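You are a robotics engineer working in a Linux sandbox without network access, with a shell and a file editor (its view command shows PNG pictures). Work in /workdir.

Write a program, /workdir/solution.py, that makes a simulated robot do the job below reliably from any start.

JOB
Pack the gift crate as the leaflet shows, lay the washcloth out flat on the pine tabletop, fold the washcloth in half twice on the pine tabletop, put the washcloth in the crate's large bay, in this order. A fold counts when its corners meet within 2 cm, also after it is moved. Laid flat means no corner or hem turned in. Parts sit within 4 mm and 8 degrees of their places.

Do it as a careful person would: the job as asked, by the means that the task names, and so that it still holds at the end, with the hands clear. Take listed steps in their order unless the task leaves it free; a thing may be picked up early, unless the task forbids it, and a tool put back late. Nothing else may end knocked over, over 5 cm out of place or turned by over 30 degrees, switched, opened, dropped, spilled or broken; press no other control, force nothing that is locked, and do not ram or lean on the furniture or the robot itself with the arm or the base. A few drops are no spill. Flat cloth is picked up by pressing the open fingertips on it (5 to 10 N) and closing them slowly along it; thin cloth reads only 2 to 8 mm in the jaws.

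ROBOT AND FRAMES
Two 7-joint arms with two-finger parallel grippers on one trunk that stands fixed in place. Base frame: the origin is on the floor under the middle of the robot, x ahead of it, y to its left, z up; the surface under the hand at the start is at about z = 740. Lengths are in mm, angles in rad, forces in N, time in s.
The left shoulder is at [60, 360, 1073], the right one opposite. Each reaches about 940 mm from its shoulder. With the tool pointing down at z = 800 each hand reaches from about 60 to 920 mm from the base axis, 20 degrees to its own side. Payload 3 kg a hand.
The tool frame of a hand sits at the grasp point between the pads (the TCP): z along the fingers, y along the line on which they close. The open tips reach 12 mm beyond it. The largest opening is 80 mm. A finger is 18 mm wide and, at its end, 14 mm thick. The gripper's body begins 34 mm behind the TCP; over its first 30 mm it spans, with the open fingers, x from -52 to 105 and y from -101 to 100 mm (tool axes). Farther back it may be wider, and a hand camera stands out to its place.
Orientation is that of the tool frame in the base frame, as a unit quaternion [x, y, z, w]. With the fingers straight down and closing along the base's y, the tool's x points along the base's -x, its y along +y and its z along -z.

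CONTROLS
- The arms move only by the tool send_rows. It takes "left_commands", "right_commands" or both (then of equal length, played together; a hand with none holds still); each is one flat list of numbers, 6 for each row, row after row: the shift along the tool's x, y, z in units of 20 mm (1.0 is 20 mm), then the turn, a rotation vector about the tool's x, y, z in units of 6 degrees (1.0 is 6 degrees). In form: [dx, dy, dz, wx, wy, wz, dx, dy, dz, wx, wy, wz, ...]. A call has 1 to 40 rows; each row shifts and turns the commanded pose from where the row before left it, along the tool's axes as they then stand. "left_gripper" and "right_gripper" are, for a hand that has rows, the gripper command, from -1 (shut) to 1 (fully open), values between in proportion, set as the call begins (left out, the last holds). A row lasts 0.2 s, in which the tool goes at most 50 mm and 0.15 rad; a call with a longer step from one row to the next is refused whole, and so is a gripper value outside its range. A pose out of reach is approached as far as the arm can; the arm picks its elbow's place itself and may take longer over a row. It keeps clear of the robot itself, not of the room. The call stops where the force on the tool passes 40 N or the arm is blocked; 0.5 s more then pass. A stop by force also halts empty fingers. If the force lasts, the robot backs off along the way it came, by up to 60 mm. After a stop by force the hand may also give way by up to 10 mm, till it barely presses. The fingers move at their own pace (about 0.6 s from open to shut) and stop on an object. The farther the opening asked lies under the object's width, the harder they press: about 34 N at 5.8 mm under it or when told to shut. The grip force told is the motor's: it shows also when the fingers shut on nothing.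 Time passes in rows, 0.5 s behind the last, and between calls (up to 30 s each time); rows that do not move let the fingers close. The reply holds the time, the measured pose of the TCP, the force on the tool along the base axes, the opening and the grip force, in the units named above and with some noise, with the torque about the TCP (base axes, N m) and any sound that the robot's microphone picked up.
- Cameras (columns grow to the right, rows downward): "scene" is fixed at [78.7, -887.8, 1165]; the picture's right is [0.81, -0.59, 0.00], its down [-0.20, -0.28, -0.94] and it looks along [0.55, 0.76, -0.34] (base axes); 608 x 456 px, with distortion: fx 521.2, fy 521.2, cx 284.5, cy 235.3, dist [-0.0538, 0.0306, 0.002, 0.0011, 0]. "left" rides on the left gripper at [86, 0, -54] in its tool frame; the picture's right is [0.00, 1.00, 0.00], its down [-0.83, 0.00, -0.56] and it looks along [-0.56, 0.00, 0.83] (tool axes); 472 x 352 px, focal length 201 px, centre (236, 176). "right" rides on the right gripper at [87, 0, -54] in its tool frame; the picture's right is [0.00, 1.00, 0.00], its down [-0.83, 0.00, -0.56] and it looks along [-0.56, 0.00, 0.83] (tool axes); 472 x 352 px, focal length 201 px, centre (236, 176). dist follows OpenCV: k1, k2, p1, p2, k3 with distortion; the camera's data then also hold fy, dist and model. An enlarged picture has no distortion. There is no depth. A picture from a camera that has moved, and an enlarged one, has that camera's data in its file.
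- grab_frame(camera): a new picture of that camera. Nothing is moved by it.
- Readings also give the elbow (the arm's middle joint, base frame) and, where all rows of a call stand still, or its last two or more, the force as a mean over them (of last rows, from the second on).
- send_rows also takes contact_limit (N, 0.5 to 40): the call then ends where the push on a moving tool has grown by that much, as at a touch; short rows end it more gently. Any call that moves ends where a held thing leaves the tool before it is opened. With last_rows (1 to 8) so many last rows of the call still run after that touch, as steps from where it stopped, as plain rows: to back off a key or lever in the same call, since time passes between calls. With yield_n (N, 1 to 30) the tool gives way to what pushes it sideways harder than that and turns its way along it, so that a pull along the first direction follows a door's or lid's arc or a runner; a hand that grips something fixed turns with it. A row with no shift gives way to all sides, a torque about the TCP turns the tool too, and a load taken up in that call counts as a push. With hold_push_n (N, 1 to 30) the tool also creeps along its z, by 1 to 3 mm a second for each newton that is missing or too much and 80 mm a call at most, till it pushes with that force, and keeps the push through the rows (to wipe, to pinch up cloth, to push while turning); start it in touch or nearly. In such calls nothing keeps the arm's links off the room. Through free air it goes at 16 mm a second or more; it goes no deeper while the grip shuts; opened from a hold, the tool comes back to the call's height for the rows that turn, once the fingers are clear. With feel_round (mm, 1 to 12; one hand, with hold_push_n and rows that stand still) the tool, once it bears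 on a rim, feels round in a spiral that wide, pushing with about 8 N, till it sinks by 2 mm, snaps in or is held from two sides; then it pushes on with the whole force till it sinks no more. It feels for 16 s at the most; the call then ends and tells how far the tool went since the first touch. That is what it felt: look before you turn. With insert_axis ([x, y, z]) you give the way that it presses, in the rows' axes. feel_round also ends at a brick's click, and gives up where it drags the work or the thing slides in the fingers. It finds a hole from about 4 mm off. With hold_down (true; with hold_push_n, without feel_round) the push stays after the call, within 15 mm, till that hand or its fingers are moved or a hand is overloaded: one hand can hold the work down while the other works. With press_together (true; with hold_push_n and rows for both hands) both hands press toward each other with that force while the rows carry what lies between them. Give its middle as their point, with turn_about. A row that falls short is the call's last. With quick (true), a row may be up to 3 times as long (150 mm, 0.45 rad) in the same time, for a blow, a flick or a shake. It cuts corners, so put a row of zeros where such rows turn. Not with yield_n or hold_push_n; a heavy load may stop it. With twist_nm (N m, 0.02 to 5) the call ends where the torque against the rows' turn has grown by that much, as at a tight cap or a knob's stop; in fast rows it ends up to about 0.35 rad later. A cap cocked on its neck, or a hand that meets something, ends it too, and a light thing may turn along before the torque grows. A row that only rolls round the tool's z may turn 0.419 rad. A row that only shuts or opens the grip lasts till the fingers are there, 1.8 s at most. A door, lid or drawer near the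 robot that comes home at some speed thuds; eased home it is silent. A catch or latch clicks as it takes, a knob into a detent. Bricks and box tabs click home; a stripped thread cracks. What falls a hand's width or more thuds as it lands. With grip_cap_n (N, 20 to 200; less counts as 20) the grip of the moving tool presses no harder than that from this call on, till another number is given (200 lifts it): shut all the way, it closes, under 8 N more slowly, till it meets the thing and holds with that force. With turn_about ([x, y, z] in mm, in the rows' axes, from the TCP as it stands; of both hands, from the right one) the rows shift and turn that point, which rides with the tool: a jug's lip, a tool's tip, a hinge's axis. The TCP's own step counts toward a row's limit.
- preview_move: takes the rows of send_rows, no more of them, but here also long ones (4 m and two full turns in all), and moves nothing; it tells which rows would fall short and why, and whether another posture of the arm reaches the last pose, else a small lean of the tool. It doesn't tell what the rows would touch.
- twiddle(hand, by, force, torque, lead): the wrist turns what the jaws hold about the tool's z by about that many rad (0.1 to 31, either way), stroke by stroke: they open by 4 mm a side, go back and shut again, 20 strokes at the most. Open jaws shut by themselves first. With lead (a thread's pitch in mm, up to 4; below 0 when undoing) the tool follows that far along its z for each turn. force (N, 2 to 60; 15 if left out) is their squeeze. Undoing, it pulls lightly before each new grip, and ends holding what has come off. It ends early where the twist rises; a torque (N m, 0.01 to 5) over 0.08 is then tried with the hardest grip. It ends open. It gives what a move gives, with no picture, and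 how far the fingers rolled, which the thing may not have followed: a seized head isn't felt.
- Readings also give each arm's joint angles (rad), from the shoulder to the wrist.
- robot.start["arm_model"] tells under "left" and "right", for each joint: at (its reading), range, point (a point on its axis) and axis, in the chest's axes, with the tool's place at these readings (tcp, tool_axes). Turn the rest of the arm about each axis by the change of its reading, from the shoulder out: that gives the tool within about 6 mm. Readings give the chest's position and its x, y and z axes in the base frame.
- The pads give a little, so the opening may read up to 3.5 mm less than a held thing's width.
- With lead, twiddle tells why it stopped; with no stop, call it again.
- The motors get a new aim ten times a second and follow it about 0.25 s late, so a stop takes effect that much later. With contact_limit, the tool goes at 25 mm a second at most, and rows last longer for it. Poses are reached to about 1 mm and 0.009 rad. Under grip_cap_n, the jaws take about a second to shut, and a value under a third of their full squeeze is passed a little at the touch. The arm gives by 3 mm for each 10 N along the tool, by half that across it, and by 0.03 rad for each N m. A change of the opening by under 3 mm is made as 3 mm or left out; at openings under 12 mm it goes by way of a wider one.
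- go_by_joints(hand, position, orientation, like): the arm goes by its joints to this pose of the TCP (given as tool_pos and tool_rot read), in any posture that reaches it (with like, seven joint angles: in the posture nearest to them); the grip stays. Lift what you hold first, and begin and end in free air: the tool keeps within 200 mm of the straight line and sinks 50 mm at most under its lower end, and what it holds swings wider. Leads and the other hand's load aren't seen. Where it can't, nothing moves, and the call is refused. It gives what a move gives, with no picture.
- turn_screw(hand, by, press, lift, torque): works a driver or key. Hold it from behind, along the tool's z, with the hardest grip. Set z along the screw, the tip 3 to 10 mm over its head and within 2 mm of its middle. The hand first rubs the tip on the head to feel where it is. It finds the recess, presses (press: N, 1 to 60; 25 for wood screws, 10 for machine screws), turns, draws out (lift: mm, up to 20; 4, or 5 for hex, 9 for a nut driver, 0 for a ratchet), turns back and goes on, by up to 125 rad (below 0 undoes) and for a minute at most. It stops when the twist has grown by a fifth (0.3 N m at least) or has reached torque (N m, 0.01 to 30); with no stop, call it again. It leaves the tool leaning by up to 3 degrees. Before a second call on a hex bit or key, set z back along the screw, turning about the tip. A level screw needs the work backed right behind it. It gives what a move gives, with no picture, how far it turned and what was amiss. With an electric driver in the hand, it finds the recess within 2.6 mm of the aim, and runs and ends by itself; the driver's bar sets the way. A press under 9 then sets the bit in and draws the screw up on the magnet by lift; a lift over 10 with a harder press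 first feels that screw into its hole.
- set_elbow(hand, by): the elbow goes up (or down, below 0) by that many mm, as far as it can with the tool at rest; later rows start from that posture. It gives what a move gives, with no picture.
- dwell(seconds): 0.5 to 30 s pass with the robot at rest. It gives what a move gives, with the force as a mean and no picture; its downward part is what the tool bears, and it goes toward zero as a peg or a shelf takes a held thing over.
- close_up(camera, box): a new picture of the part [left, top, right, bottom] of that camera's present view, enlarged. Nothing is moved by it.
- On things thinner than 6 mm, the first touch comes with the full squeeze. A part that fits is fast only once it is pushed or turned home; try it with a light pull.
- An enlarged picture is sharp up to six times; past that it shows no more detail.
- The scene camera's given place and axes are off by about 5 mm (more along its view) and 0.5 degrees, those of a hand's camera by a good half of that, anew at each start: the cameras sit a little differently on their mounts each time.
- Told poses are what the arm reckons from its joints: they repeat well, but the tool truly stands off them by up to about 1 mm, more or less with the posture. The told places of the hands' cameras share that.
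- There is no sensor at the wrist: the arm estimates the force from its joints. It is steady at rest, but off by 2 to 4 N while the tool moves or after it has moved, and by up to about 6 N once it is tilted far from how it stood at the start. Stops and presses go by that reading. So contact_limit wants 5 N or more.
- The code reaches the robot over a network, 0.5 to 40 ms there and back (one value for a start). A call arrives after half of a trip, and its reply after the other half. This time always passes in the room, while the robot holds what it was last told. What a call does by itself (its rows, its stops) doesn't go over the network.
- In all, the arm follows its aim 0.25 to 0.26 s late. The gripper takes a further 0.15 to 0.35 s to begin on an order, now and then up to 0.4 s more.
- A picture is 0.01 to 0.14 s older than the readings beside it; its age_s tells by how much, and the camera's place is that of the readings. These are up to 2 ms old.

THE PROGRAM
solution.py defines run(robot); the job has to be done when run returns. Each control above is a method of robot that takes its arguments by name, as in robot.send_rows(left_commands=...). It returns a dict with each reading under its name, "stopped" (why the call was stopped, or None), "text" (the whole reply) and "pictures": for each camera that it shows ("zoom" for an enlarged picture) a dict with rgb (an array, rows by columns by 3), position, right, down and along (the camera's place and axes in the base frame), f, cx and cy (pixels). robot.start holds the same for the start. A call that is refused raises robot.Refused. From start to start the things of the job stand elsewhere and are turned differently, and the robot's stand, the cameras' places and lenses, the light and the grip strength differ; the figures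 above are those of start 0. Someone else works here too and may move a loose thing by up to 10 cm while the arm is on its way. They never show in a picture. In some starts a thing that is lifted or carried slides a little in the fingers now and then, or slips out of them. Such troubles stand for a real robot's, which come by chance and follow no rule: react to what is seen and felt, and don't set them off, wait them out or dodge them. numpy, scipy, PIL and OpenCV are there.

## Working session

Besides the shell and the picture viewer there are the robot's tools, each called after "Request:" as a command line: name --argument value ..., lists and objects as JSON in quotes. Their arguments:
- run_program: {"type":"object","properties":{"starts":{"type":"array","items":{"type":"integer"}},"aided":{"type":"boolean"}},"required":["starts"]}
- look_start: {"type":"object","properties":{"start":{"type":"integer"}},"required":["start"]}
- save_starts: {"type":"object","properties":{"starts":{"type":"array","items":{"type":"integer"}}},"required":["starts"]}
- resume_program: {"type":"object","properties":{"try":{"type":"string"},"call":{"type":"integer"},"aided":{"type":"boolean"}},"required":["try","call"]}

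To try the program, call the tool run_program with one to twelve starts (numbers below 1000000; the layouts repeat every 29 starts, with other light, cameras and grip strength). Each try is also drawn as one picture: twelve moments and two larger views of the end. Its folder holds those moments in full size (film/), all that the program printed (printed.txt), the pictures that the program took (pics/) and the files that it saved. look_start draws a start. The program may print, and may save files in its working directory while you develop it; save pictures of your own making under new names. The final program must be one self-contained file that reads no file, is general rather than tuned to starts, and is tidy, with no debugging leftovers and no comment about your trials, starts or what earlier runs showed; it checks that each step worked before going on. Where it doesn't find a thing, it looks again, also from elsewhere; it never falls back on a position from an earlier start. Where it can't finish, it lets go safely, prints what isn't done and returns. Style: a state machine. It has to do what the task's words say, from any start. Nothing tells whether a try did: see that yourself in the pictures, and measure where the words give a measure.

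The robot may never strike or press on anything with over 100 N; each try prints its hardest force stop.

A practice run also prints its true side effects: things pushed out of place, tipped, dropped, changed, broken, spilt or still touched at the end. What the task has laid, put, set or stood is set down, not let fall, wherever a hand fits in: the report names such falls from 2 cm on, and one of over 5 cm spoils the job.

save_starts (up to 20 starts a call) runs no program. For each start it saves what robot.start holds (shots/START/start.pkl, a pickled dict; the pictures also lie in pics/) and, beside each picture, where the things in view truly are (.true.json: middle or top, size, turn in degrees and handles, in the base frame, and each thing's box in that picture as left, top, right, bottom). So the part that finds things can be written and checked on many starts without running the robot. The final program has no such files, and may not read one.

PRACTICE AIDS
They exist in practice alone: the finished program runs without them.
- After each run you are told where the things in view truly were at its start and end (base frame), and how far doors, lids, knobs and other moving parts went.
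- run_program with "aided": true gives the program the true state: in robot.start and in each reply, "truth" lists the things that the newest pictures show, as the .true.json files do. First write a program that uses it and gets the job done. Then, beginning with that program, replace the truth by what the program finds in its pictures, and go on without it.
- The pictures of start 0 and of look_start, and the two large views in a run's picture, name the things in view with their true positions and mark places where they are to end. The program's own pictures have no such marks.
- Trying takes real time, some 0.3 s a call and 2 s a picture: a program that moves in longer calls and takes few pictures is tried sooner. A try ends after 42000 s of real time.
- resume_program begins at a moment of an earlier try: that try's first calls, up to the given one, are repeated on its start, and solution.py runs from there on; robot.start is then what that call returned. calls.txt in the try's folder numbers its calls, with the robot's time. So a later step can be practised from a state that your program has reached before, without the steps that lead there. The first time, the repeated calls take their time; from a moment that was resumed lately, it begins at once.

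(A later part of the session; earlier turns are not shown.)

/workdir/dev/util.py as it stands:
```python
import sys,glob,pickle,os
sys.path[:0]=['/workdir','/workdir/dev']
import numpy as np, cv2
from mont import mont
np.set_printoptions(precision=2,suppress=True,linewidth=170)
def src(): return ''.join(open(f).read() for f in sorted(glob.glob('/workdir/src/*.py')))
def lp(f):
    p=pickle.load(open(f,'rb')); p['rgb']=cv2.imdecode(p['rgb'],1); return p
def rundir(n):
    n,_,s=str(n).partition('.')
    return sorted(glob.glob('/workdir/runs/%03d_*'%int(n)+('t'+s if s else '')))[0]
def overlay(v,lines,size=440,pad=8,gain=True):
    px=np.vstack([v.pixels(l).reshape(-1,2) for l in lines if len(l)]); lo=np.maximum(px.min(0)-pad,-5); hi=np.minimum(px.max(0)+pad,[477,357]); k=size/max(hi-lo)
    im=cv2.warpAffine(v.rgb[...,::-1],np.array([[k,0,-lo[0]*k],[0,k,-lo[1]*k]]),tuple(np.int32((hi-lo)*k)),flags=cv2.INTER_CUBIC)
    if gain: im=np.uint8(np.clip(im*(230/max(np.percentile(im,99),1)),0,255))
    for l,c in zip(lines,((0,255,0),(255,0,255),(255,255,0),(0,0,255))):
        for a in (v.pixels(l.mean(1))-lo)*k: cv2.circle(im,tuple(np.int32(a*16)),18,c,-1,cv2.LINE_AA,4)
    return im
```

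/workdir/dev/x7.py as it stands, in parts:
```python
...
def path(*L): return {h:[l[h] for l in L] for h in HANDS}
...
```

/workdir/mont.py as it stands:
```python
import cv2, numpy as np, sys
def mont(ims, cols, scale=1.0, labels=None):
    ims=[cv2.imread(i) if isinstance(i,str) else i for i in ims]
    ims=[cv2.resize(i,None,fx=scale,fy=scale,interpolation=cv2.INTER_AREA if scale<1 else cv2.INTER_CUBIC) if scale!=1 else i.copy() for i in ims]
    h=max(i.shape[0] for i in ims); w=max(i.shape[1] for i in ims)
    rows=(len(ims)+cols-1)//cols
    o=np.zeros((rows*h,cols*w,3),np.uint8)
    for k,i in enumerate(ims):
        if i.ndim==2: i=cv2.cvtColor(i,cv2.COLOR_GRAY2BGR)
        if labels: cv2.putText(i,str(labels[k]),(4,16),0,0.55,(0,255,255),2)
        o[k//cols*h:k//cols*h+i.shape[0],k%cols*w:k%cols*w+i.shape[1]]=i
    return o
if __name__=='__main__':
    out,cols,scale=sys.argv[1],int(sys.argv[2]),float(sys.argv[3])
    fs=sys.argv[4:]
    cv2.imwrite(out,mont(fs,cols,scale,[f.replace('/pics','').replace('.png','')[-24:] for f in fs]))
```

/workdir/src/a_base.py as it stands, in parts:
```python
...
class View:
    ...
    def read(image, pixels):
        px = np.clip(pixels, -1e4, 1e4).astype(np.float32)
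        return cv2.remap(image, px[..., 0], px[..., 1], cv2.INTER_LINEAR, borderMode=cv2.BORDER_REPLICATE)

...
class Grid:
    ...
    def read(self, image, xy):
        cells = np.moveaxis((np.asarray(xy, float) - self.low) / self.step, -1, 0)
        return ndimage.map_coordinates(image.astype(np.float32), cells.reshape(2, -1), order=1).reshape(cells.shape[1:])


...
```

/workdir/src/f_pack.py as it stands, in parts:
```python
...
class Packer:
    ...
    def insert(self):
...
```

Request:
run_program --starts '[0,1,3,12,18,19,27,2,5,15,17,21]' --aided true

```text
start 0: the program ran to its end; ended at 102 s after 56 calls; force stops 0; side effects: none; picture: runs/012_start0/film.png
truly, at the start (base frame, mm): crate divider middle [552.0, -238.0, 771.0], turned -4.0 degrees; bubble bath bottle middle [559.0, -401.0, 782.0], turned -49.0 degrees; lip balm middle [371.0, -346.0, 769.0], turned 141.0 degrees; guest soap middle [638.0, -341.0, 760.0], turned -145.0 degrees; gift ball middle [451.0, -398.0, 765.0], turned 143.0 degrees; gift ball middle [539.0, -325.0, 765.0], turned 0.0 degrees; gift ball middle [400.0, -239.0, 765.0], turned -77.0 degrees; washcloth middle [616.0, 261.0, 759.0], its own corners [[591.0, 371.0, 743.0], [555.0, 265.0, 743.0], [688.0, 100.0, 743.0], [717.0, 313.0, 744.0]], 35% lying open; pine tabletop top [648.0, -10.0, 740.0], turned -90.0 degrees; crate's large bay top [492.0, -75.0, 745.0], turned -90.0 degrees; pine gift crate middle [556.0, -75.0, 760.0], turned -90.0 degrees; divider rest middle [552.0, -238.0, 749.0], turned -94.0 degrees; leaflet middle [832.0, -200.0, 873.0], turned -90.0 degrees; light switch rocker middle [934.0, -380.0, 1193.0], turned to 7.0 degrees (shut -7.0, open 7.0)
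truly, at the end (base frame, mm): crate divider middle [552.0, -238.0, 771.0], turned -4.0 degrees; bubble bath bottle middle [559.0, -401.0, 782.0], turned -49.0 degrees; lip balm middle [371.0, -346.0, 769.0], turned 141.0 degrees; guest soap middle [638.0, -341.0, 760.0], turned -145.0 degrees; gift ball middle [451.0, -398.0, 765.0], turned 143.0 degrees; gift ball middle [539.0, -325.0, 765.0], turned 0.0 degrees; gift ball middle [400.0, -239.0, 765.0], turned -77.0 degrees; washcloth middle [641.0, 222.0, 758.0], its own corners [[657.0, 305.0, 756.0], [642.0, 215.0, 742.0], [697.0, 303.0, 743.0], [703.0, 305.0, 749.0]], 23% lying open; crate's large bay top [492.0, -75.0, 745.0], turned -90.0 degrees; divider rest middle [552.0, -238.0, 749.0], turned -94.0 degrees; pine gift crate middle [556.0, -75.0, 760.0], turned -90.0 degrees
truly, parts that move: light switch rocker turns from -7 (shut) to 7 (open) degrees: 7 at the start, 7 to 7 on the way, 7 at the end
,305,749]] 0.23 791.0 
  #54 t102.3 L[6] [549.5,221.9,1059.4] y-0.2 l[-13.7,-0.3] F[-0.6,1.2,-0.7] g79.8 
  #55 close_up {'camera': 'left', 'box': [102, 0, 373, 249]}
SURVEY [[9,315,16],[-6,225,2],[49,313,3],[55,315,9]] 0.23 791.0
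  #56 close_up {'camera': 'scene', 'box': [108, 161, 255, 271]}
FOLD2 [[28.0, 23.0, 9.0], [-18.0, 23.0, 16.0], [-33.0, -67.0, 2.0], [22.0, 21.0, 3.0]]
TROUBLE bad fold

start 1: the program ran to its end; ended at 7 s after 3 calls; force stops 0; side effects: none; picture: runs/012_start1/film.png
truly, at the start (base frame, mm): crate divider middle [414.0, -280.0, 771.0], turned -5.0 degrees; bubble bath bottle middle [516.0, -386.0, 782.0], turned 3.0 degrees; lip balm middle [576.0, -344.0, 769.0], turned 27.0 degrees; guest soap middle [610.0, -295.0, 760.0], turned -12.0 degrees; gift ball middle [362.0, -450.0, 765.0], turned -147.0 degrees; gift ball middle [578.0, -425.0, 765.0], turned -75.0 degrees; gift ball middle [360.0, -369.0, 765.0], turned -42.0 degrees; washcloth middle [561.0, 172.0, 758.0], its own corners [[558.0, 283.0, 743.0], [501.0, 186.0, 743.0], [591.0, 1.0, 743.0], [675.0, 207.0, 744.0]], 37% lying open; pine tabletop top [598.0, -60.0, 740.0], turned -90.0 degrees; crate's large bay top [442.0, -125.0, 745.0], turned -90.0 degrees; light switch rocker middle [884.0, -430.0, 1193.0], turned to 7.0 degrees (shut -7.0, open 7.0); leaflet middle [782.0, -250.0, 873.0], turned -90.0 degrees; divider rest middle [414.0, -280.0, 749.0], turned -95.0 degrees; pine gift crate middle [506.0, -125.0, 760.0], turned -90.0 degrees
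truly, at the end (base frame, mm): crate divider middle [414.0, -280.0, 771.0], turned -5.0 degrees; bubble bath bottle middle [516.0, -386.0, 782.0], turned 3.0 degrees; lip balm middle [576.0, -344.0, 769.0], turned 27.0 degrees; guest soap middle [610.0, -295.0, 760.0], turned -12.0 degrees; gift ball middle [362.0, -450.0, 765.0], turned -147.0 degrees; gift ball middle [578.0, -425.0, 765.0], turned -75.0 degrees; gift ball middle [360.0, -369.0, 765.0], turned -42.0 degrees; washcloth middle [561.0, 172.0, 758.0], its own corners [[558.0, 283.0, 743.0], [501.0, 186.0, 743.0], [591.0, 1.0, 743.0], [675.0, 207.0, 744.0]], 37% lying open; pine tabletop top [598.0, -60.0, 740.0], turned -90.0 degrees; crate's large bay top [442.0, -125.0, 745.0], turned -90.0 degrees; pine gift crate middle [506.0, -125.0, 760.0], turned -90.0 degrees; leaflet middle [782.0, -250.0, 873.0], turned -90.0 degrees; divider rest middle [414.0, -280.0, 749.0], turned -95.0 degrees
truly, parts that move: light switch rocker turns from -7 (shut) to 7 (open) degrees: 7 at the start, 7 to 7 on the way, 7 at the end
],[675,207,744]] 0.37 793.0 
  #2 close_up {'camera': 'left', 'box': [103, 0, 373, 250]}
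SURVEY [[-40,343,3],[-97,246,3],[-7,61,3],[77,267,4]] 0.37 793.0
  #3 t7.0 R[17] [596.5,-16.4,907.8] y65.4 l[-5.5,-17.2] F[-1.5,-0.4,1.5] g60.0  TXT right hand out of reach,approached as far as the arm can: row 12 (row 12: the arm would meet the other arm; short by 10.0 mm and 0.035 rad)
TROUBLE out of reach

start 3: the program ran to its end; ended at 5 s after 3 calls; force stops 0; side effects: none; picture: runs/012_start3/film.png
truly, at the start (base frame, mm): crate divider middle [529.0, -230.0, 771.0], turned -7.0 degrees; bubble bath bottle middle [531.0, -342.0, 782.0], turned -22.0 degrees; lip balm middle [394.0, -315.0, 769.0], turned -159.0 degrees; guest soap middle [633.0, -303.0, 760.0], turned -127.0 degrees; gift ball middle [382.0, -388.0, 765.0], turned -42.0 degrees; gift ball middle [607.0, -390.0, 765.0], turned 98.0 degrees; gift ball middle [460.0, -297.0, 765.0], turned -177.0 degrees; washcloth middle [537.0, 279.0, 758.0], its own corners [[522.0, 375.0, 743.0], [474.0, 275.0, 743.0], [621.0, 121.0, 743.0], [629.0, 342.0, 744.0]], 37% lying open; pine tabletop top [648.0, -10.0, 740.0], turned -90.0 degrees; crate's large bay top [492.0, -75.0, 745.0], turned -90.0 degrees; pine gift crate middle [556.0, -75.0, 760.0], turned -90.0 degrees; divider rest middle [529.0, -230.0, 749.0], turned -97.0 degrees; leaflet middle [832.0, -200.0, 873.0], turned -90.0 degrees
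truly, at the end (base frame, mm): crate divider middle [529.0, -230.0, 771.0], turned -7.0 degrees; bubble bath bottle middle [531.0, -342.0, 782.0], turned -22.0 degrees; lip balm middle [394.0, -315.0, 769.0], turned -159.0 degrees; guest soap middle [633.0, -303.0, 760.0], turned -127.0 degrees; gift ball middle [382.0, -388.0, 765.0], turned -42.0 degrees; gift ball middle [607.0, -390.0, 765.0], turned 98.0 degrees; gift ball middle [460.0, -297.0, 765.0], turned -177.0 degrees; washcloth middle [537.0, 279.0, 758.0], its own corners [[522.0, 375.0, 743.0], [474.0, 275.0, 743.0], [621.0, 121.0, 743.0], [629.0, 342.0, 744.0]], 37% lying open; pine tabletop top [648.0, -10.0, 740.0], turned -90.0 degrees; crate's large bay top [492.0, -75.0, 745.0], turned -90.0 degrees; pine gift crate middle [556.0, -75.0, 760.0], turned -90.0 degrees; leaflet middle [832.0, -200.0, 873.0], turned -90.0 degrees
,[629,342,744]] 0.37 793.0 
  #2 close_up {'camera': 'left', 'box': [102, 1, 372, 249]}
SURVEY [[-126,385,3],[-174,285,3],[-27,131,3],[-19,352,4]] 0.37 793.0
  #3 t5.0 R[18] [601.4,81.0,914.6] y79.4 l[-0.2,0.0] F[0.4,-0.2,0.7] g60.1  TXT right hand out of reach,approached as far as the arm can: row 13 (row 13: the arm would meet the other arm; short by 32.0 mm and 0.087 rad)
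TROUBLE out of reach

start 12: the program ran to its end; ended at 5 s after 3 calls; force stops 0; side effects: none; picture: runs/012_start12/film.png
truly, at the start (base frame, mm): crate divider middle [568.0, -225.0, 771.0], turned -1.0 degrees; bubble bath bottle middle [624.0, -306.0, 782.0], turned 64.0 degrees; lip balm middle [700.0, -259.0, 769.0], turned 155.0 degrees; guest soap middle [643.0, -392.0, 760.0], turned -131.0 degrees; gift ball middle [394.0, -367.0, 765.0], turned -89.0 degrees; gift ball middle [505.0, -313.0, 765.0], turned -57.0 degrees; gift ball middle [410.0, -291.0, 765.0], turned -54.0 degrees; washcloth middle [515.0, 276.0, 759.0], its own corners [[533.0, 366.0, 743.0], [453.0, 290.0, 743.0], [540.0, 103.0, 743.0], [623.0, 309.0, 745.0]], 36% lying open; pine tabletop top [648.0, -10.0, 740.0], turned -90.0 degrees; crate's large bay top [492.0, -75.0, 745.0], turned -90.0 degrees; pine gift crate middle [556.0, -75.0, 760.0], turned -90.0 degrees; divider rest middle [568.0, -225.0, 749.0], turned -91.0 degrees; leaflet middle [832.0, -200.0, 873.0], turned -90.0 degrees
truly, at the end (base frame, mm): crate divider middle [568.0, -225.0, 771.0], turned -1.0 degrees; bubble bath bottle middle [624.0, -306.0, 782.0], turned 64.0 degrees; lip balm middle [700.0, -259.0, 769.0], turned 155.0 degrees; guest soap middle [643.0, -392.0, 760.0], turned -131.0 degrees; gift ball middle [394.0, -367.0, 765.0], turned -89.0 degrees; gift ball middle [505.0, -313.0, 765.0], turned -57.0 degrees; gift ball middle [410.0, -291.0, 765.0], turned -54.0 degrees; washcloth middle [515.0, 276.0, 759.0], its own corners [[533.0, 366.0, 743.0], [453.0, 290.0, 743.0], [540.0, 103.0, 743.0], [623.0, 309.0, 745.0]], 36% lying open; pine tabletop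 top [648.0, -10.0, 740.0], turned -90.0 degrees; crate's large bay top [492.0, -75.0, 745.0], turned -90.0 degrees; pine gift crate middle [556.0, -75.0, 760.0], turned -90.0 degrees; divider rest middle [568.0, -225.0, 749.0], turned -91.0 degrees; leaflet middle [832.0, -200.0, 873.0], turned -90.0 degrees
[623,309,745]] 0.36 795.0 
  #2 close_up {'camera': 'left', 'box': [101, 1, 371, 250]}
SURVEY [[-115,376,3],[-195,300,3],[-108,113,3],[-25,319,5]] 0.36 795.0
  #3 t4.7 R[16] [534.0,75.9,909.8] y73.7 l[-0.0,-0.2] F[1.0,0.1,2.2] g59.9  TXT right hand out of reach,approached as far as the arm can: row 11 (row 11: the arm would meet the other arm; short by 17.0 mm and 0.052 rad)
TROUBLE out of reach

start 18: the program ran to its end; ended at 169 s after 76 calls; force stops 0; side effects: none; picture: runs/012_start18/film.png
truly, at the start (base frame, mm): crate divider middle [550.0, -233.0, 771.0], turned 3.0 degrees; bubble bath bottle middle [541.0, -388.0, 782.0], turned -124.0 degrees; lip balm middle [548.0, -289.0, 769.0], turned 47.0 degrees; guest soap middle [626.0, -349.0, 760.0], turned -175.0 degrees; gift ball middle [404.0, -381.0, 765.0], turned 165.0 degrees; gift ball middle [648.0, -421.0, 765.0], turned 108.0 degrees; gift ball middle [402.0, -274.0, 765.0], turned -47.0 degrees; washcloth middle [590.0, 250.0, 759.0], its own corners [[563.0, 345.0, 743.0], [525.0, 239.0, 743.0], [696.0, 108.0, 743.0], [680.0, 326.0, 744.0]], 39% lying open; pine tabletop top [648.0, -10.0, 740.0], turned -90.0 degrees; crate's large bay top [492.0, -75.0, 745.0], turned -90.0 degrees; divider rest middle [550.0, -233.0, 749.0], turned -87.0 degrees; pine gift crate middle [556.0, -75.0, 760.0], turned -90.0 degrees
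truly, at the end (base frame, mm): crate divider middle [550.0, -233.0, 771.0], turned 3.0 degrees; bubble bath bottle middle [541.0, -388.0, 782.0], turned -124.0 degrees; lip balm middle [548.0, -289.0, 769.0], turned 47.0 degrees; guest soap middle [626.0, -349.0, 760.0], turned -175.0 degrees; gift ball middle [404.0, -381.0, 765.0], turned 165.0 degrees; gift ball middle [648.0, -421.0, 765.0], turned 108.0 degrees; gift ball middle [402.0, -274.0, 765.0], turned -47.0 degrees; washcloth middle [653.0, 231.0, 749.0], its own corners [[633.0, 382.0, 753.0], [637.0, 90.0, 756.0], [649.0, 79.0, 743.0], [631.0, 376.0, 743.0]], 46% lying open; pine tabletop top [648.0, -10.0, 740.0], turned -90.0 degrees; crate's large bay top [492.0, -75.0, 745.0], turned -90.0 degrees; pine gift crate middle [556.0, -75.0, 760.0], turned -90.0 degrees; divider rest middle [550.0, -233.0, 749.0], turned -87.0 degrees; leaflet middle [822.0, -10.0, 531.0], turned -90.0 degrees; leaflet middle [832.0, -200.0, 873.0], turned -90.0 degrees
, 371, 250]}
SURVEY [[-15,392,13],[-11,100,16],[1,89,3],[-17,386,3]] 0.46 771.0
FOLD1 [-12.  11.  13.] [ 2.  6. 10.]
  #74 t165.9 L[9] [572.9,113.3,767.1] y2.3 l[0.1,-0.2] F[1.8,0.7,1.1] g49.7 
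  #75 t167.2 L[4] [572.7,114.1,754.3] y2.3 l[0.1,-0.2] F[2.4,1.1,0.7] g49.7 hold_push_n=8
  #76 t168.7 L[1] [572.6,114.1,752.6] y2.3 l[0.1,-0.2] F[2.2,1.5,0.7] g0.0 hold_push_n=8
PINCH [0.0]
TROUBLE empty

start 19: the program ran to its end; ended at 5 s after 3 calls; force stops 0; side effects: none; picture: runs/012_start19/film.png
truly, at the start (base frame, mm): crate divider middle [555.0, -279.0, 771.0], turned 2.0 degrees; bubble bath bottle middle [670.0, -378.0, 782.0], turned -34.0 degrees; lip balm middle [590.0, -462.0, 769.0], turned -118.0 degrees; guest soap middle [591.0, -394.0, 760.0], turned -118.0 degrees; gift ball middle [406.0, -326.0, 765.0], turned -111.0 degrees; gift ball middle [513.0, -360.0, 765.0], turned -90.0 degrees; gift ball middle [427.0, -423.0, 765.0], turned 38.0 degrees; washcloth middle [569.0, 198.0, 759.0], its own corners [[593.0, 291.0, 743.0], [508.0, 222.0, 743.0], [576.0, 22.0, 743.0], [677.0, 213.0, 743.0]], 37% lying open; pine tabletop top [648.0, -60.0, 740.0], turned -90.0 degrees; crate's large bay top [492.0, -125.0, 745.0], turned -90.0 degrees; divider rest middle [555.0, -279.0, 749.0], turned -88.0 degrees; pine gift crate middle [556.0, -125.0, 760.0], turned -90.0 degrees; leaflet middle [832.0, -250.0, 873.0], turned -90.0 degrees; light switch rocker middle [934.0, -430.0, 1193.0], turned to 7.0 degrees (shut -7.0, open 7.0)
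truly, at the end (base frame, mm): crate divider middle [555.0, -279.0, 771.0], turned 2.0 degrees; bubble bath bottle middle [670.0, -378.0, 782.0], turned -34.0 degrees; lip balm middle [590.0, -462.0, 769.0], turned -118.0 degrees; guest soap middle [591.0, -394.0, 760.0], turned -118.0 degrees; gift ball middle [406.0, -326.0, 765.0], turned -111.0 degrees; gift ball middle [513.0, -360.0, 765.0], turned -90.0 degrees; gift ball middle [427.0, -423.0, 765.0], turned 38.0 degrees; washcloth middle [569.0, 198.0, 759.0], its own corners [[593.0, 291.0, 743.0], [508.0, 222.0, 743.0], [576.0, 22.0, 743.0], [677.0, 213.0, 743.0]], 37% lying open; pine tabletop top [648.0, -60.0, 740.0], turned -90.0 degrees; crate's large bay top [492.0, -125.0, 745.0], turned -90.0 degrees; pine gift crate middle [556.0, -125.0, 760.0], turned -90.0 degrees; divider rest middle [555.0, -279.0, 749.0], turned -88.0 degrees; leaflet middle [832.0, -250.0, 873.0], turned -90.0 degrees
truly, parts that move: light switch rocker turns from -7 (shut) to 7 (open) degrees: 7 at the start, 7 to 7 on the way, 7 at the end
743],[677,213,743]] 0.37 796.0 
  #2 close_up {'camera': 'left', 'box': [104, 2, 373, 250]}
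SURVEY [[-55,351,3],[-140,282,3],[-72,82,3],[29,273,3]] 0.37 796.0
  #3 t5.5 R[14] [581.7,23.3,899.1] y65.3 l[0.1,-0.1] F[0.4,0.1,0.6] g60.0  TXT right hand out of reach,approached as far as the arm can: row 10 (row 10: the arm would meet the other arm; short by 27.0 mm and 0.087 rad)
TROUBLE out of reach

start 27: the program ran to its end; ended at 8 s after 3 calls; force stops 0; side effects: none; picture: runs/012_start27/film.png
truly, at the start (base frame, mm): crate divider middle [502.0, -273.0, 771.0], turned 4.0 degrees; bubble bath bottle middle [611.0, -360.0, 782.0], turned 179.0 degrees; lip balm middle [704.0, -447.0, 769.0], turned -43.0 degrees; guest soap middle [661.0, -307.0, 760.0], turned 17.0 degrees; gift ball middle [462.0, -361.0, 765.0], turned -88.0 degrees; gift ball middle [394.0, -448.0, 765.0], turned -77.0 degrees; gift ball middle [496.0, -441.0, 765.0], turned -67.0 degrees; washcloth middle [566.0, 202.0, 758.0], its own corners [[545.0, 289.0, 743.0], [504.0, 195.0, 743.0], [666.0, 57.0, 743.0], [658.0, 274.0, 744.0]], 36% lying open; pine tabletop top [648.0, -60.0, 740.0], turned -90.0 degrees; crate's large bay top [492.0, -125.0, 745.0], turned -90.0 degrees; divider rest middle [502.0, -273.0, 749.0], turned -86.0 degrees; pine gift crate middle [556.0, -125.0, 760.0], turned -90.0 degrees; leaflet middle [832.0, -250.0, 873.0], turned -90.0 degrees; light switch rocker middle [934.0, -430.0, 1193.0], turned to 7.0 degrees (shut -7.0, open 7.0)
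truly, at the end (base frame, mm): crate divider middle [502.0, -273.0, 771.0], turned 4.0 degrees; bubble bath bottle middle [611.0, -360.0, 782.0], turned 179.0 degrees; lip balm middle [704.0, -447.0, 769.0], turned -43.0 degrees; guest soap middle [661.0, -307.0, 760.0], turned 17.0 degrees; gift ball middle [462.0, -361.0, 765.0], turned -88.0 degrees; gift ball middle [394.0, -448.0, 765.0], turned -77.0 degrees; gift ball middle [496.0, -441.0, 765.0], turned -67.0 degrees; washcloth middle [566.0, 202.0, 758.0], its own corners [[545.0, 289.0, 743.0], [504.0, 195.0, 743.0], [666.0, 57.0, 743.0], [658.0, 274.0, 744.0]], 36% lying open; pine tabletop top [648.0, -60.0, 740.0], turned -90.0 degrees; crate's large bay top [492.0, -125.0, 745.0], turned -90.0 degrees; pine gift crate middle [556.0, -125.0, 760.0], turned -90.0 degrees; leaflet middle [832.0, -250.0, 873.0], turned -90.0 degrees; divider rest middle [502.0, -273.0, 749.0], turned -86.0 degrees
truly, parts that move: light switch rocker turns from -7 (shut) to 7 (open) degrees: 7 at the start, 7 to 7 on the way, 7 at the end
,[658,274,744]] 0.36 793.0 
  #2 close_up {'camera': 'left', 'box': [103, 1, 372, 250]}
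SURVEY [[-103,349,3],[-144,255,3],[18,117,3],[10,334,4]] 0.36 793.0
  #3 t7.6 R[18] [652.9,37.0,906.3] y91.1 l[0.0,-0.0] F[-0.3,-0.7,-0.8] g59.9  TXT right hand out of reach,approached as far as the arm can: row 13 (row 13: the arm would meet the other arm; short by 12.0 mm and 0.052 rad)
TROUBLE out of reach

start 2: the program ran to its end; ended at 108 s after 61 calls; force stops 0; side effects: none; picture: runs/012_start2/film.png
truly, at the start (base frame, mm): crate divider middle [647.0, -170.0, 771.0], turned 1.0 degrees; bubble bath bottle middle [792.0, -260.0, 782.0], turned 146.0 degrees; lip balm middle [718.0, -333.0, 769.0], turned 89.0 degrees; guest soap middle [709.0, -268.0, 760.0], turned 25.0 degrees; gift ball middle [494.0, -235.0, 765.0], turned -117.0 degrees; gift ball middle [583.0, -364.0, 765.0], turned -78.0 degrees; gift ball middle [509.0, -315.0, 765.0], turned 4.0 degrees; washcloth middle [645.0, 304.0, 759.0], its own corners [[634.0, 399.0, 743.0], [580.0, 305.0, 743.0], [721.0, 145.0, 743.0], [745.0, 359.0, 746.0]], 37% lying open; pine tabletop top [748.0, 40.0, 740.0], turned -90.0 degrees; crate's large bay top [592.0, -25.0, 745.0], turned -90.0 degrees; divider rest middle [647.0, -170.0, 749.0], turned -89.0 degrees; pine gift crate middle [656.0, -25.0, 760.0], turned -90.0 degrees; leaflet middle [932.0, -150.0, 873.0], turned -90.0 degrees
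truly, at the end (base frame, mm): crate divider middle [647.0, -170.0, 771.0], turned 1.0 degrees; bubble bath bottle middle [792.0, -260.0, 782.0], turned 146.0 degrees; lip balm middle [718.0, -333.0, 769.0], turned 89.0 degrees; guest soap middle [709.0, -268.0, 760.0], turned 25.0 degrees; gift ball middle [494.0, -235.0, 765.0], turned -117.0 degrees; gift ball middle [583.0, -364.0, 765.0], turned -78.0 degrees; gift ball middle [509.0, -315.0, 765.0], turned 4.0 degrees; washcloth middle [671.0, 222.0, 757.0], its own corners [[687.0, 302.0, 768.0], [660.0, 242.0, 743.0], [719.0, 297.0, 743.0], [724.0, 304.0, 744.0]], 24% lying open; crate's large bay top [592.0, -25.0, 745.0], turned -90.0 degrees; divider rest middle [647.0, -170.0, 749.0], turned -89.0 degrees; pine gift crate middle [656.0, -25.0, 760.0], turned -90.0 degrees
,1.8,-0.1] g60.5 
  #59 t107.8 L[7] [647.4,271.5,1060.5] y-0.0 l[-13.7,-0.2] F[-2.1,-0.7,-0.1] g80.1 
  #60 close_up {'camera': 'left', 'box': [103, 1, 373, 250]}
SURVEY [[-61,262,28],[-88,202,3],[-29,257,3],[-24,264,4]] 0.24 782.0
  #61 close_up {'camera': 'scene', 'box': [76, 173, 235, 292]}
FOLD2 [[26.0, 18.0, 4.0], [-10.0, 16.0, 28.0], [-38.0, -44.0, 3.0], [22.0, 11.0, 3.0]]
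TROUBLE bad fold

start 5: the program ran to its end; ended at 158 s after 81 calls; force stops 0; side effects: none; picture: runs/012_start5/film.png
truly, at the start (base frame, mm): crate divider middle [604.0, -137.0, 771.0], turned -4.0 degrees; bubble bath bottle middle [545.0, -300.0, 782.0], turned 22.0 degrees; lip balm middle [567.0, -235.0, 769.0], turned -47.0 degrees; guest soap middle [626.0, -233.0, 760.0], turned -128.0 degrees; gift ball middle [450.0, -268.0, 765.0], turned 36.0 degrees; gift ball middle [732.0, -239.0, 765.0], turned 100.0 degrees; gift ball middle [444.0, -142.0, 765.0], turned 90.0 degrees; washcloth middle [586.0, 372.0, 759.0], its own corners [[573.0, 469.0, 744.0], [524.0, 377.0, 743.0], [639.0, 209.0, 743.0], [686.0, 432.0, 747.0]], 36% lying open; pine tabletop top [698.0, 90.0, 740.0], turned -90.0 degrees; crate's large bay top [541.0, 25.0, 745.0], turned -90.0 degrees; divider rest middle [604.0, -137.0, 749.0], turned -94.0 degrees; leaflet middle [882.0, -100.0, 873.0], turned -90.0 degrees; pine gift crate middle [606.0, 25.0, 760.0], turned -90.0 degrees; light switch rocker middle [984.0, -280.0, 1193.0], turned to 7.0 degrees (shut -7.0, open 7.0)
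truly, at the end (base frame, mm): crate divider middle [604.0, -137.0, 771.0], turned -4.0 degrees; bubble bath bottle middle [545.0, -300.0, 782.0], turned 22.0 degrees; lip balm middle [567.0, -235.0, 769.0], turned -47.0 degrees; guest soap middle [626.0, -233.0, 760.0], turned -128.0 degrees; gift ball middle [450.0, -268.0, 765.0], turned 36.0 degrees; gift ball middle [732.0, -239.0, 765.0], turned 100.0 degrees; gift ball middle [444.0, -142.0, 765.0], turned 90.0 degrees; washcloth middle [626.0, 289.0, 748.0], its own corners [[634.0, 436.0, 759.0], [651.0, 144.0, 757.0], [702.0, 150.0, 745.0], [672.0, 446.0, 743.0]], 46% lying open; pine tabletop top [698.0, 90.0, 740.0], turned -90.0 degrees; crate's large bay top [541.0, 25.0, 745.0], turned -90.0 degrees; divider rest middle [604.0, -137.0, 749.0], turned -94.0 degrees; pine gift crate middle [606.0, 25.0, 760.0], turned -90.0 degrees
truly, parts that move: light switch rocker turns from -7 (shut) to 7 (open) degrees: 7 at the start, 7 to 7 on the way, 7 at the end
44,757],[702,150,745],[672,446,743]] 0.46 762.0 
  #79 t154.2 R[12] [498.0,-310.2,988.0] y45.0 l[0.2,0.2] F[-1.4,-1.7,-1.3] g49.6 
  #80 t158.0 L[13] [598.2,322.9,1060.7] y-0.1 l[-14.0,-0.1] F[0.3,-0.7,-0.9] g80.0 
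  #81 close_up {'camera': 'left', 'box': [103, 1, 371, 250]}
SURVEY [[-64,346,19],[-47,54,17],[4,60,5],[-26,356,3]] 0.46 762.0
FOLD1 [-51.  -6.  12.] [-38. -10.  16.]
TROUBLE bad fold

start 15: the program ran to its end; ended at 20 s after 10 calls; force stops 0; side effects: none; picture: runs/012_start15/film.png
truly, at the start (base frame, mm): crate divider middle [701.0, -72.0, 771.0], turned -6.0 degrees; bubble bath bottle middle [739.0, -204.0, 782.0], turned 50.0 degrees; lip balm middle [652.0, -136.0, 769.0], turned -178.0 degrees; guest soap middle [831.0, -220.0, 760.0], turned 45.0 degrees; gift ball middle [540.0, -236.0, 765.0], turned -83.0 degrees; gift ball middle [660.0, -220.0, 765.0], turned -6.0 degrees; gift ball middle [823.0, -139.0, 765.0], turned -85.0 degrees; washcloth middle [686.0, 403.0, 759.0], its own corners [[700.0, 491.0, 743.0], [626.0, 417.0, 743.0], [715.0, 228.0, 743.0], [791.0, 433.0, 744.0]], 37% lying open; pine tabletop top [798.0, 140.0, 740.0], turned -90.0 degrees; crate's large bay top [641.0, 75.0, 745.0], turned -90.0 degrees; divider rest middle [701.0, -72.0, 749.0], turned -96.0 degrees; pine gift crate middle [706.0, 75.0, 760.0], turned -90.0 degrees; leaflet middle [982.0, -50.0, 873.0], turned -90.0 degrees
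truly, at the end (base frame, mm): crate divider middle [701.0, -72.0, 771.0], turned -6.0 degrees; bubble bath bottle middle [739.0, -204.0, 782.0], turned 50.0 degrees; lip balm middle [652.0, -136.0, 769.0], turned -178.0 degrees; guest soap middle [831.0, -220.0, 760.0], turned 45.0 degrees; gift ball middle [540.0, -236.0, 765.0], turned -83.0 degrees; gift ball middle [660.0, -220.0, 765.0], turned -6.0 degrees; gift ball middle [823.0, -139.0, 765.0], turned -85.0 degrees; washcloth middle [660.0, 396.0, 759.0], its own corners [[704.0, 486.0, 744.0], [624.0, 425.0, 743.0], [577.0, 227.0, 748.0], [785.0, 407.0, 744.0]], 36% lying open; pine tabletop top [798.0, 140.0, 740.0], turned -90.0 degrees; crate's large bay top [641.0, 75.0, 745.0], turned -90.0 degrees; divider rest middle [701.0, -72.0, 749.0], turned -96.0 degrees; pine gift crate middle [706.0, 75.0, 760.0], turned -90.0 degrees; leaflet middle [982.0, -50.0, 873.0], turned -90.0 degrees
0 
  #8 t15.7 L[3] [577.4,256.1,864.0] y-124.7 l[-0.0,-0.2] F[1.7,-0.2,1.1] g59.9 
        cloth [[704,486,744],[624,425,743],[577,227,748],[785,407,744]] 0.36 793.0 
  #9 t20.2 L[18] [697.8,370.7,1060.5] y-0.0 l[-13.7,0.3] F[1.0,0.1,-0.2] g79.9 
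  #10 close_up {'camera': 'left', 'box': [102, 0, 371, 249]}
SURVEY [[-94,346,4],[-174,285,3],[-221,87,8],[-13,267,4]] 0.36 793.0
TROUBLE no right pose

start 17: the program ran to its end; ended at 155 s after 81 calls; force stops 0; side effects: none; picture: runs/012_start17/film.png
truly, at the start (base frame, mm): crate divider middle [648.0, -135.0, 771.0], turned 0.0 degrees; bubble bath bottle middle [492.0, -121.0, 782.0], turned 166.0 degrees; lip balm middle [469.0, -241.0, 769.0], turned -8.0 degrees; guest soap middle [775.0, -225.0, 760.0], turned -158.0 degrees; gift ball middle [534.0, -292.0, 765.0], turned -165.0 degrees; gift ball middle [688.0, -262.0, 765.0], turned 90.0 degrees; gift ball middle [579.0, -207.0, 765.0], turned -136.0 degrees; washcloth middle [667.0, 382.0, 758.0], its own corners [[655.0, 479.0, 743.0], [603.0, 388.0, 743.0], [716.0, 218.0, 743.0], [766.0, 442.0, 745.0]], 37% lying open; pine tabletop top [748.0, 90.0, 740.0], turned -90.0 degrees; crate's large bay top [592.0, 25.0, 745.0], turned -90.0 degrees; divider rest middle [648.0, -135.0, 749.0], turned -90.0 degrees; pine gift crate middle [656.0, 25.0, 760.0], turned -90.0 degrees
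truly, at the end (base frame, mm): crate divider middle [648.0, -135.0, 771.0], turned 0.0 degrees; bubble bath bottle middle [492.0, -121.0, 782.0], turned 166.0 degrees; lip balm middle [469.0, -241.0, 769.0], turned -8.0 degrees; guest soap middle [775.0, -225.0, 760.0], turned -158.0 degrees; gift ball middle [534.0, -292.0, 765.0], turned -165.0 degrees; gift ball middle [688.0, -262.0, 765.0], turned 90.0 degrees; gift ball middle [579.0, -207.0, 765.0], turned -136.0 degrees; washcloth middle [593.0, 16.0, 765.0], its own corners [[593.0, 102.0, 788.0], [587.0, 52.0, 748.0], [616.0, 89.0, 749.0], [581.0, 95.0, 755.0]], 21% lying open; pine tabletop top [748.0, 90.0, 740.0], turned -90.0 degrees; crate's large bay top [591.0, 25.0, 745.0], turned -90.0 degrees; pine gift crate middle [656.0, 25.0, 760.0], turned -90.0 degrees; divider rest middle [648.0, -135.0, 749.0], turned -90.0 degrees; leaflet middle [932.0, -100.0, 873.0], turned -90.0 degrees
        cloth [[586,96,794],[587,53,748],[616,89,749],[581,95,757]] 0.21 795.0 
  #79 t154.9 L[16] [632.2,24.0,956.4] y0.1 l[-20.5,0.4] F[0.0,1.5,-1.4] g59.5 
        cloth [[593,102,788],[587,52,748],[616,89,749],[581,95,755]] 0.21 797.0 
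  #80 grab_frame {'camera': 'left'}
  #81 close_up {'camera': 'scene', 'box': [107, 193, 305, 341]}
BAY [[1,77,48],[-4,27,8],[24,64,9],[-10,70,15]] 0.21 797.0

start 21: the program ran to its end; ended at 99 s after 56 calls; force stops 0; side effects: none; picture: runs/012_start21/film.png
truly, at the start (base frame, mm): crate divider middle [698.0, -174.0, 771.0], turned 3.0 degrees; bubble bath bottle middle [743.0, -251.0, 782.0], turned 89.0 degrees; lip balm middle [683.0, -351.0, 769.0], turned 87.0 degrees; guest soap middle [749.0, -327.0, 760.0], turned -20.0 degrees; gift ball middle [586.0, -357.0, 765.0], turned 97.0 degrees; gift ball middle [542.0, -185.0, 765.0], turned -24.0 degrees; gift ball middle [642.0, -277.0, 765.0], turned 36.0 degrees; washcloth middle [645.0, 293.0, 761.0], its own corners [[677.0, 383.0, 743.0], [592.0, 316.0, 743.0], [641.0, 119.0, 747.0], [761.0, 308.0, 744.0]], 33% lying open; pine tabletop top [798.0, 40.0, 740.0], turned -90.0 degrees; crate's large bay top [642.0, -25.0, 745.0], turned -90.0 degrees; pine gift crate middle [706.0, -25.0, 760.0], turned -90.0 degrees
truly, at the end (base frame, mm): crate divider middle [698.0, -174.0, 771.0], turned 3.0 degrees; bubble bath bottle middle [743.0, -251.0, 782.0], turned 89.0 degrees; lip balm middle [683.0, -351.0, 769.0], turned 87.0 degrees; guest soap middle [749.0, -327.0, 760.0], turned -20.0 degrees; gift ball middle [586.0, -357.0, 765.0], turned 97.0 degrees; gift ball middle [542.0, -185.0, 765.0], turned -24.0 degrees; gift ball middle [642.0, -277.0, 765.0], turned 36.0 degrees; washcloth middle [701.0, 233.0, 759.0], its own corners [[726.0, 308.0, 778.0], [684.0, 262.0, 754.0], [698.0, 244.0, 743.0], [713.0, 329.0, 743.0]], 26% lying open; crate's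 large bay top [642.0, -25.0, 745.0], turned -90.0 degrees; divider rest middle [698.0, -174.0, 749.0], turned -87.0 degrees; pine gift crate middle [706.0, -25.0, 760.0], turned -90.0 degrees
0.2,0.6] g59.6 
  #54 t99.3 L[7] [697.8,272.4,1060.3] y-0.1 l[-13.7,-0.1] F[-0.3,-0.1,1.1] g79.8 
  #55 close_up {'camera': 'left', 'box': [101, 0, 372, 249]}
SURVEY [[-72,268,38],[-114,222,14],[-100,204,3],[-85,289,3]] 0.26 787.0
  #56 close_up {'camera': 'scene', 'box': [121, 211, 241, 301]}
FOLD2 [[8.0, 43.0, 3.0], [21.0, 22.0, 38.0], [-21.0, -24.0, 14.0], [-7.0, -42.0, 3.0]]
TROUBLE bad fold
```

```bash
cd /workdir; for s in 0 18 2 5 17 21; do echo == $s; grep -E "VAR|SURVEY|PINCH|TROUBLE|^LAY|^FOLD|^BACK" runs/012_start$s/printed.txt | cut -c1-100| sed 's/np.float64//g' | awk '/^LAY/{p=1} p||/VAR/' | tr '\n' ';' | sed 's/SURVEY//g'; echo; done; python3 - <<'E'
import sys; sys.path.insert(0,'dev')
from util import *
import re
ims=[];lab=[]
for s in (0,18,2,5,17,21):
    L=open(f'runs/012_start{s}/printed.txt').read().split('\n')
    i0=[i for i,l in enumerate(L) if l.startswith('LAY')][0]
    ns=[int(re.search(r'#(\d+)',L[i-1]).group(1)) for i,l in enumerate(L) if l.startswith('SURVEY') and i>i0]
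    for n in ns:
        im=lp(f'runs/012_start{s}/c{n:03d}.pkl')['rgb'][:,60:400,::-1]; ims.append(im); lab.append(f'{s}:{n}')
cv2.imwrite('tmp/a.png',mont(ims,7,0.65,lab))
E
```

```text
== 0
VAR (0, ('flip', 50, 12), ('lift', 74, 0), 'centre');LAY 360 687 26 348.0 255.0 {'right': (135.0), 'left': (-135.0)}; [[-217,415,3],[-220,119,3],[67,122,3],[69,405,3]] 0.95 750.0;PINCH [4.9, 5.2];BACK 0; [[21,411,16],[13,114,15],[58,116,4],[59,411,3]] 0.45 763.0;FOLD1 [-45.  -2.  11.] [-38.   0.  13.];PINCH [8.8]; [[9,315,16],[-6,225,2],[49,313,3],[55,315,9]] 0.23 791.0;FOLD2 [[28.0, 23.0, 9.0], [-18.0, 23.0, 16.0], [-33.0, -67.0, 2.0], [22.0, 21.0, 3.0]];TROUBLE bad fold;
== 18
VAR (1, ('flip', 44, 20), ('flip', 50, 33), 'corner');LAY 360 687 26 348.0 255.0 {'right': (134.99999999999997), 'left': (-135.0)}; [[-216,407,3],[-194,130,3],[68,130,20],[69,400,3]] 0.9 776.0;PINCH [6.5, 5.1];LAY 360 687 34 348.0 255.0 {'right': 90, 'left': -90}; [[25,389,10],[32,102,9],[-181,76,3],[-210,371,3]] 0.86 778.0;PINCH [4.6, 4.3];LAY 360 687 34 348.0 255.0 {'right': 90, 'left': -90}; [[-142,391,3],[-120,97,3],[100,111,3],[81,404,8]] 0.89 750.0;PINCH [0.0, 8.4];PINCH [6.2, 4.3];BACK 0; [[-15,392,13],[-11,100,16],[1,89,3],[-17,386,3]] 0.46 771.0;FOLD1 [-12.  11.  13.] [ 2.  6. 10.];PINCH [0.0];TROUBLE empty;
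== 2
VAR (0, ('flip', 44, 20), ('lift', 60, 20), 'centrex');LAY 388.0 695.0 26 448.0 205.0 {'right': (135.00000000000006), 'left': (-135.0)}; [[-310,362,2],[-301,66,3],[-33,66,28],[-20,340,3]] 0.9 775.0; [[-272,365,3],[-290,77,3],[2,52,4],[23,344,3]] 1.0 751.0;PINCH [4.5, 4.5];BACK 0; [[-25,346,16],[-51,52,16],[-12,50,4],[7,347,3]] 0.46 763.0;FOLD1 [-39.   2.  12.] [-32.  -1.  13.];PINCH [10.1]; [[-61,262,28],[-88,202,3],[-29,257,3],[-24,264,4]] 0.24 782.0;FOLD2 [[26.0, 18.0, 4.0], [-10.0, 16.0, 28.0], [-38.0, -44.0, 3.0], [22.0, 11.0, 3.0]];TROUBLE bad fold;
== 5
VAR (1, ('flip', 50, 12), ('flip', 60, 38), 'centre');LAY 360 635.0 26 398.0 205.0 {'right': (135.0), 'left': (-134.99999999999994)}; [[-316,362,-8],[-314,66,3],[-33,80,29],[-29,349,10]] 0.92 769.0; [[-275,364,3],[-280,72,4],[4,77,28],[18,353,10]] 0.98 768.0;PINCH [4.5, 4.5];LAY 360 675.0 34 398.0 205.0 {'right': 90, 'left': -90}; [[-43,349,17],[-35,55,12],[-265,44,3],[-278,342,3]] 0.9 758.0; [[12,350,15],[20,53,12],[-208,45,3],[-220,338,3]] 0.89 758.0;PINCH [2.6, 4.5];LAY 360 675.0 34 398.0 205.0 {'right': 90, 'left': -90}; [[-298,325,3],[-266,41,3],[30,64,5],[-4,348,4]] 0.98 752.0;PINCH [4.8, 4.8];BACK 5; [[-64,346,19],[-47,54,17],[4,60,5],[-26,356,3]] 0.46 762.0;FOLD1 [-51.  -6.  12.] [-38. -10.  16.];TROUBLE bad fold;
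== 17
VAR (0, ('flip', 44, 28), ('lift', 60, 0), 'centrex');LAY 388.0 695.0 48 448.0 205.0 {'right': (134.99999999999997), 'left': (-135.0)}; [[-307,360,3],[-298,64,3],[-36,57,21],[-13,337,6]] 0.9 775.0; [[-268,362,3],[-289,74,3],[6,47,4],[27,341,6]] 1.0 751.0;PINCH [0.0, 5.6];PINCH [4.0, 4.3];BACK 15; [[-52,336,19],[-67,55,15],[-35,42,3],[-14,337,3]] 0.43 768.0;FOLD1 [-32.  13.  12.] [-38.  -1.  16.];PINCH [7.8]; [[-119,243,28],[-94,204,3],[-82,253,3],[-90,263,15]] 0.22 787.0;FOLD2 [[6.0, 22.0, 15.0], [-23.0, 2.0, 28.0], [2.0, -37.0, 3.0], [14.0, 12.0, 3.0]];PINCH [8.1];
== 21
VAR (0, ('flip', 44, 20), ('lift', 74, 20), 'fold');LAY 438.0 735.0 48 498.0 205.0 {'right': (135.0), 'left': (-135.00000000000003)}; [[-316,353,-7],[-290,60,3],[-1,93,8],[-28,332,4]] 0.86 778.0; [[-299,356,3],[-291,63,3],[1,70,3],[-2,338,3]] 0.95 764.0;PINCH [6.7, 7.6];BACK 0; [[-58,345,19],[-46,54,18],[-11,55,3],[-23,352,3]] 0.45 768.0;FOLD1 [-35.  -1.  15.] [-35.  -7.  16.];PINCH [4.8]; [[-72,268,38],[-114,222,14],[-100,204,3],[-85,289,3]] 0.26 787.0;FOLD2 [[8.0, 43.0, 3.0], [21.0, 22.0, 38.0], [-21.0, -24.0, 14.0], [-7.0, -42.0, 3.0]];TROUBLE bad fold;
```

View /workdir/tmp/a.png

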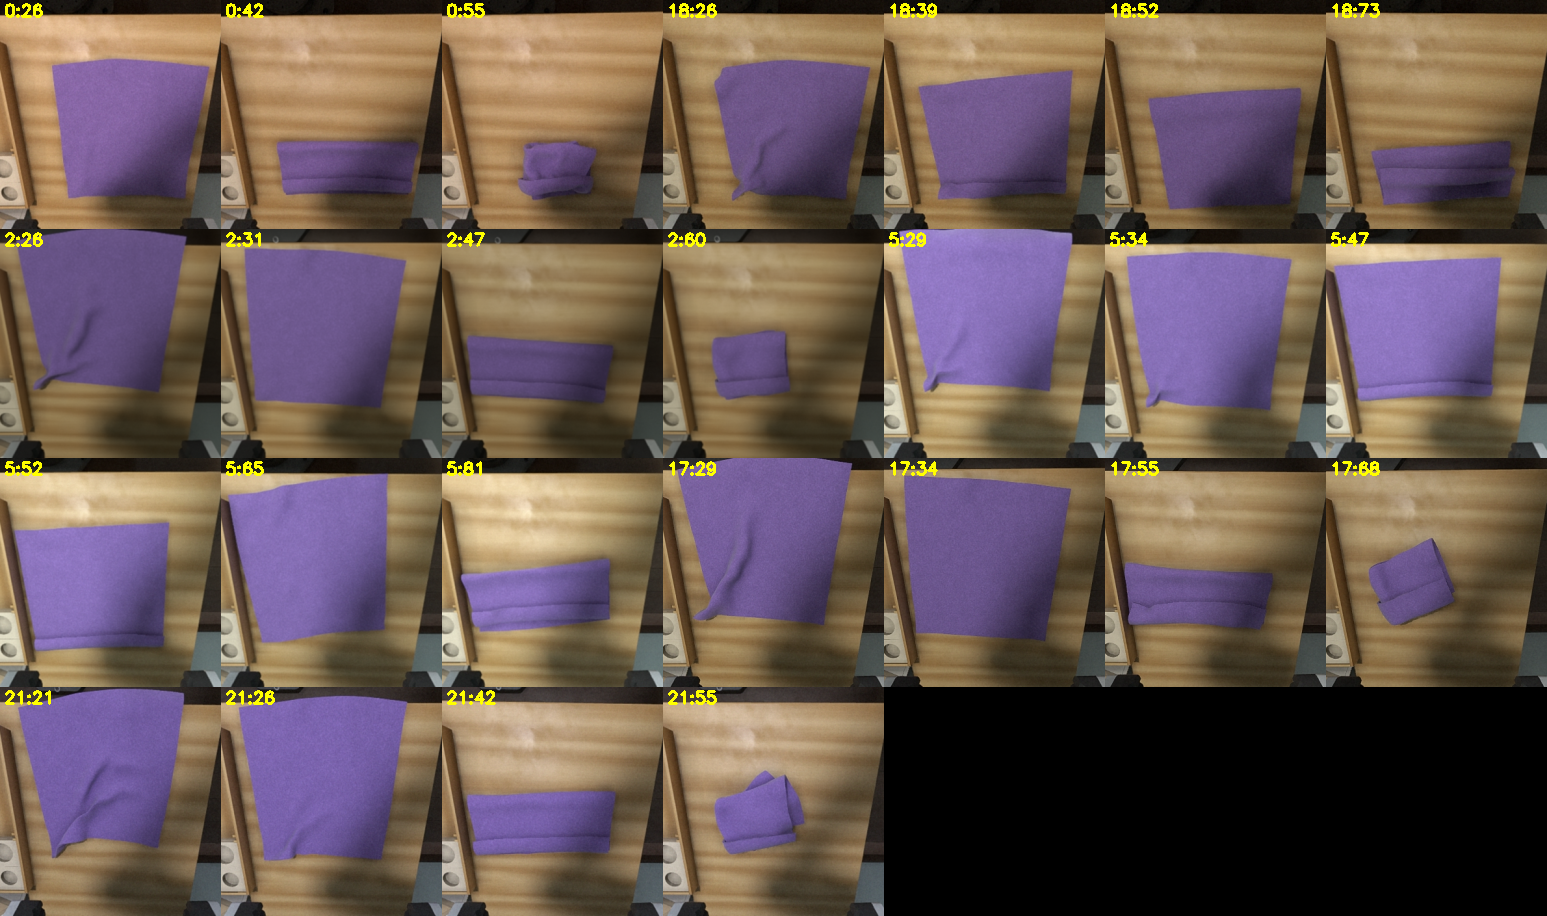

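```bash
cd /workdir
python3 - <<'E'
import sys; sys.path.insert(0,'dev')
from util import *
ims=[];lab=[]
for s in (0,2,17):
    for f in sorted(glob.glob(f'runs/012_start{s}/c*.pkl')):
        p=lp(f)
        if p['cam']=='scene': ims.append(cv2.resize(np.uint8(255*(p['rgb'][...,::-1]/255)**.7),(380,285))); lab.append(f'{s}:{f[-7:-4]}')
cv2.imwrite('tmp/a.png',mont(ims,5,0.85,lab))
E
```

```text
(no output)
```

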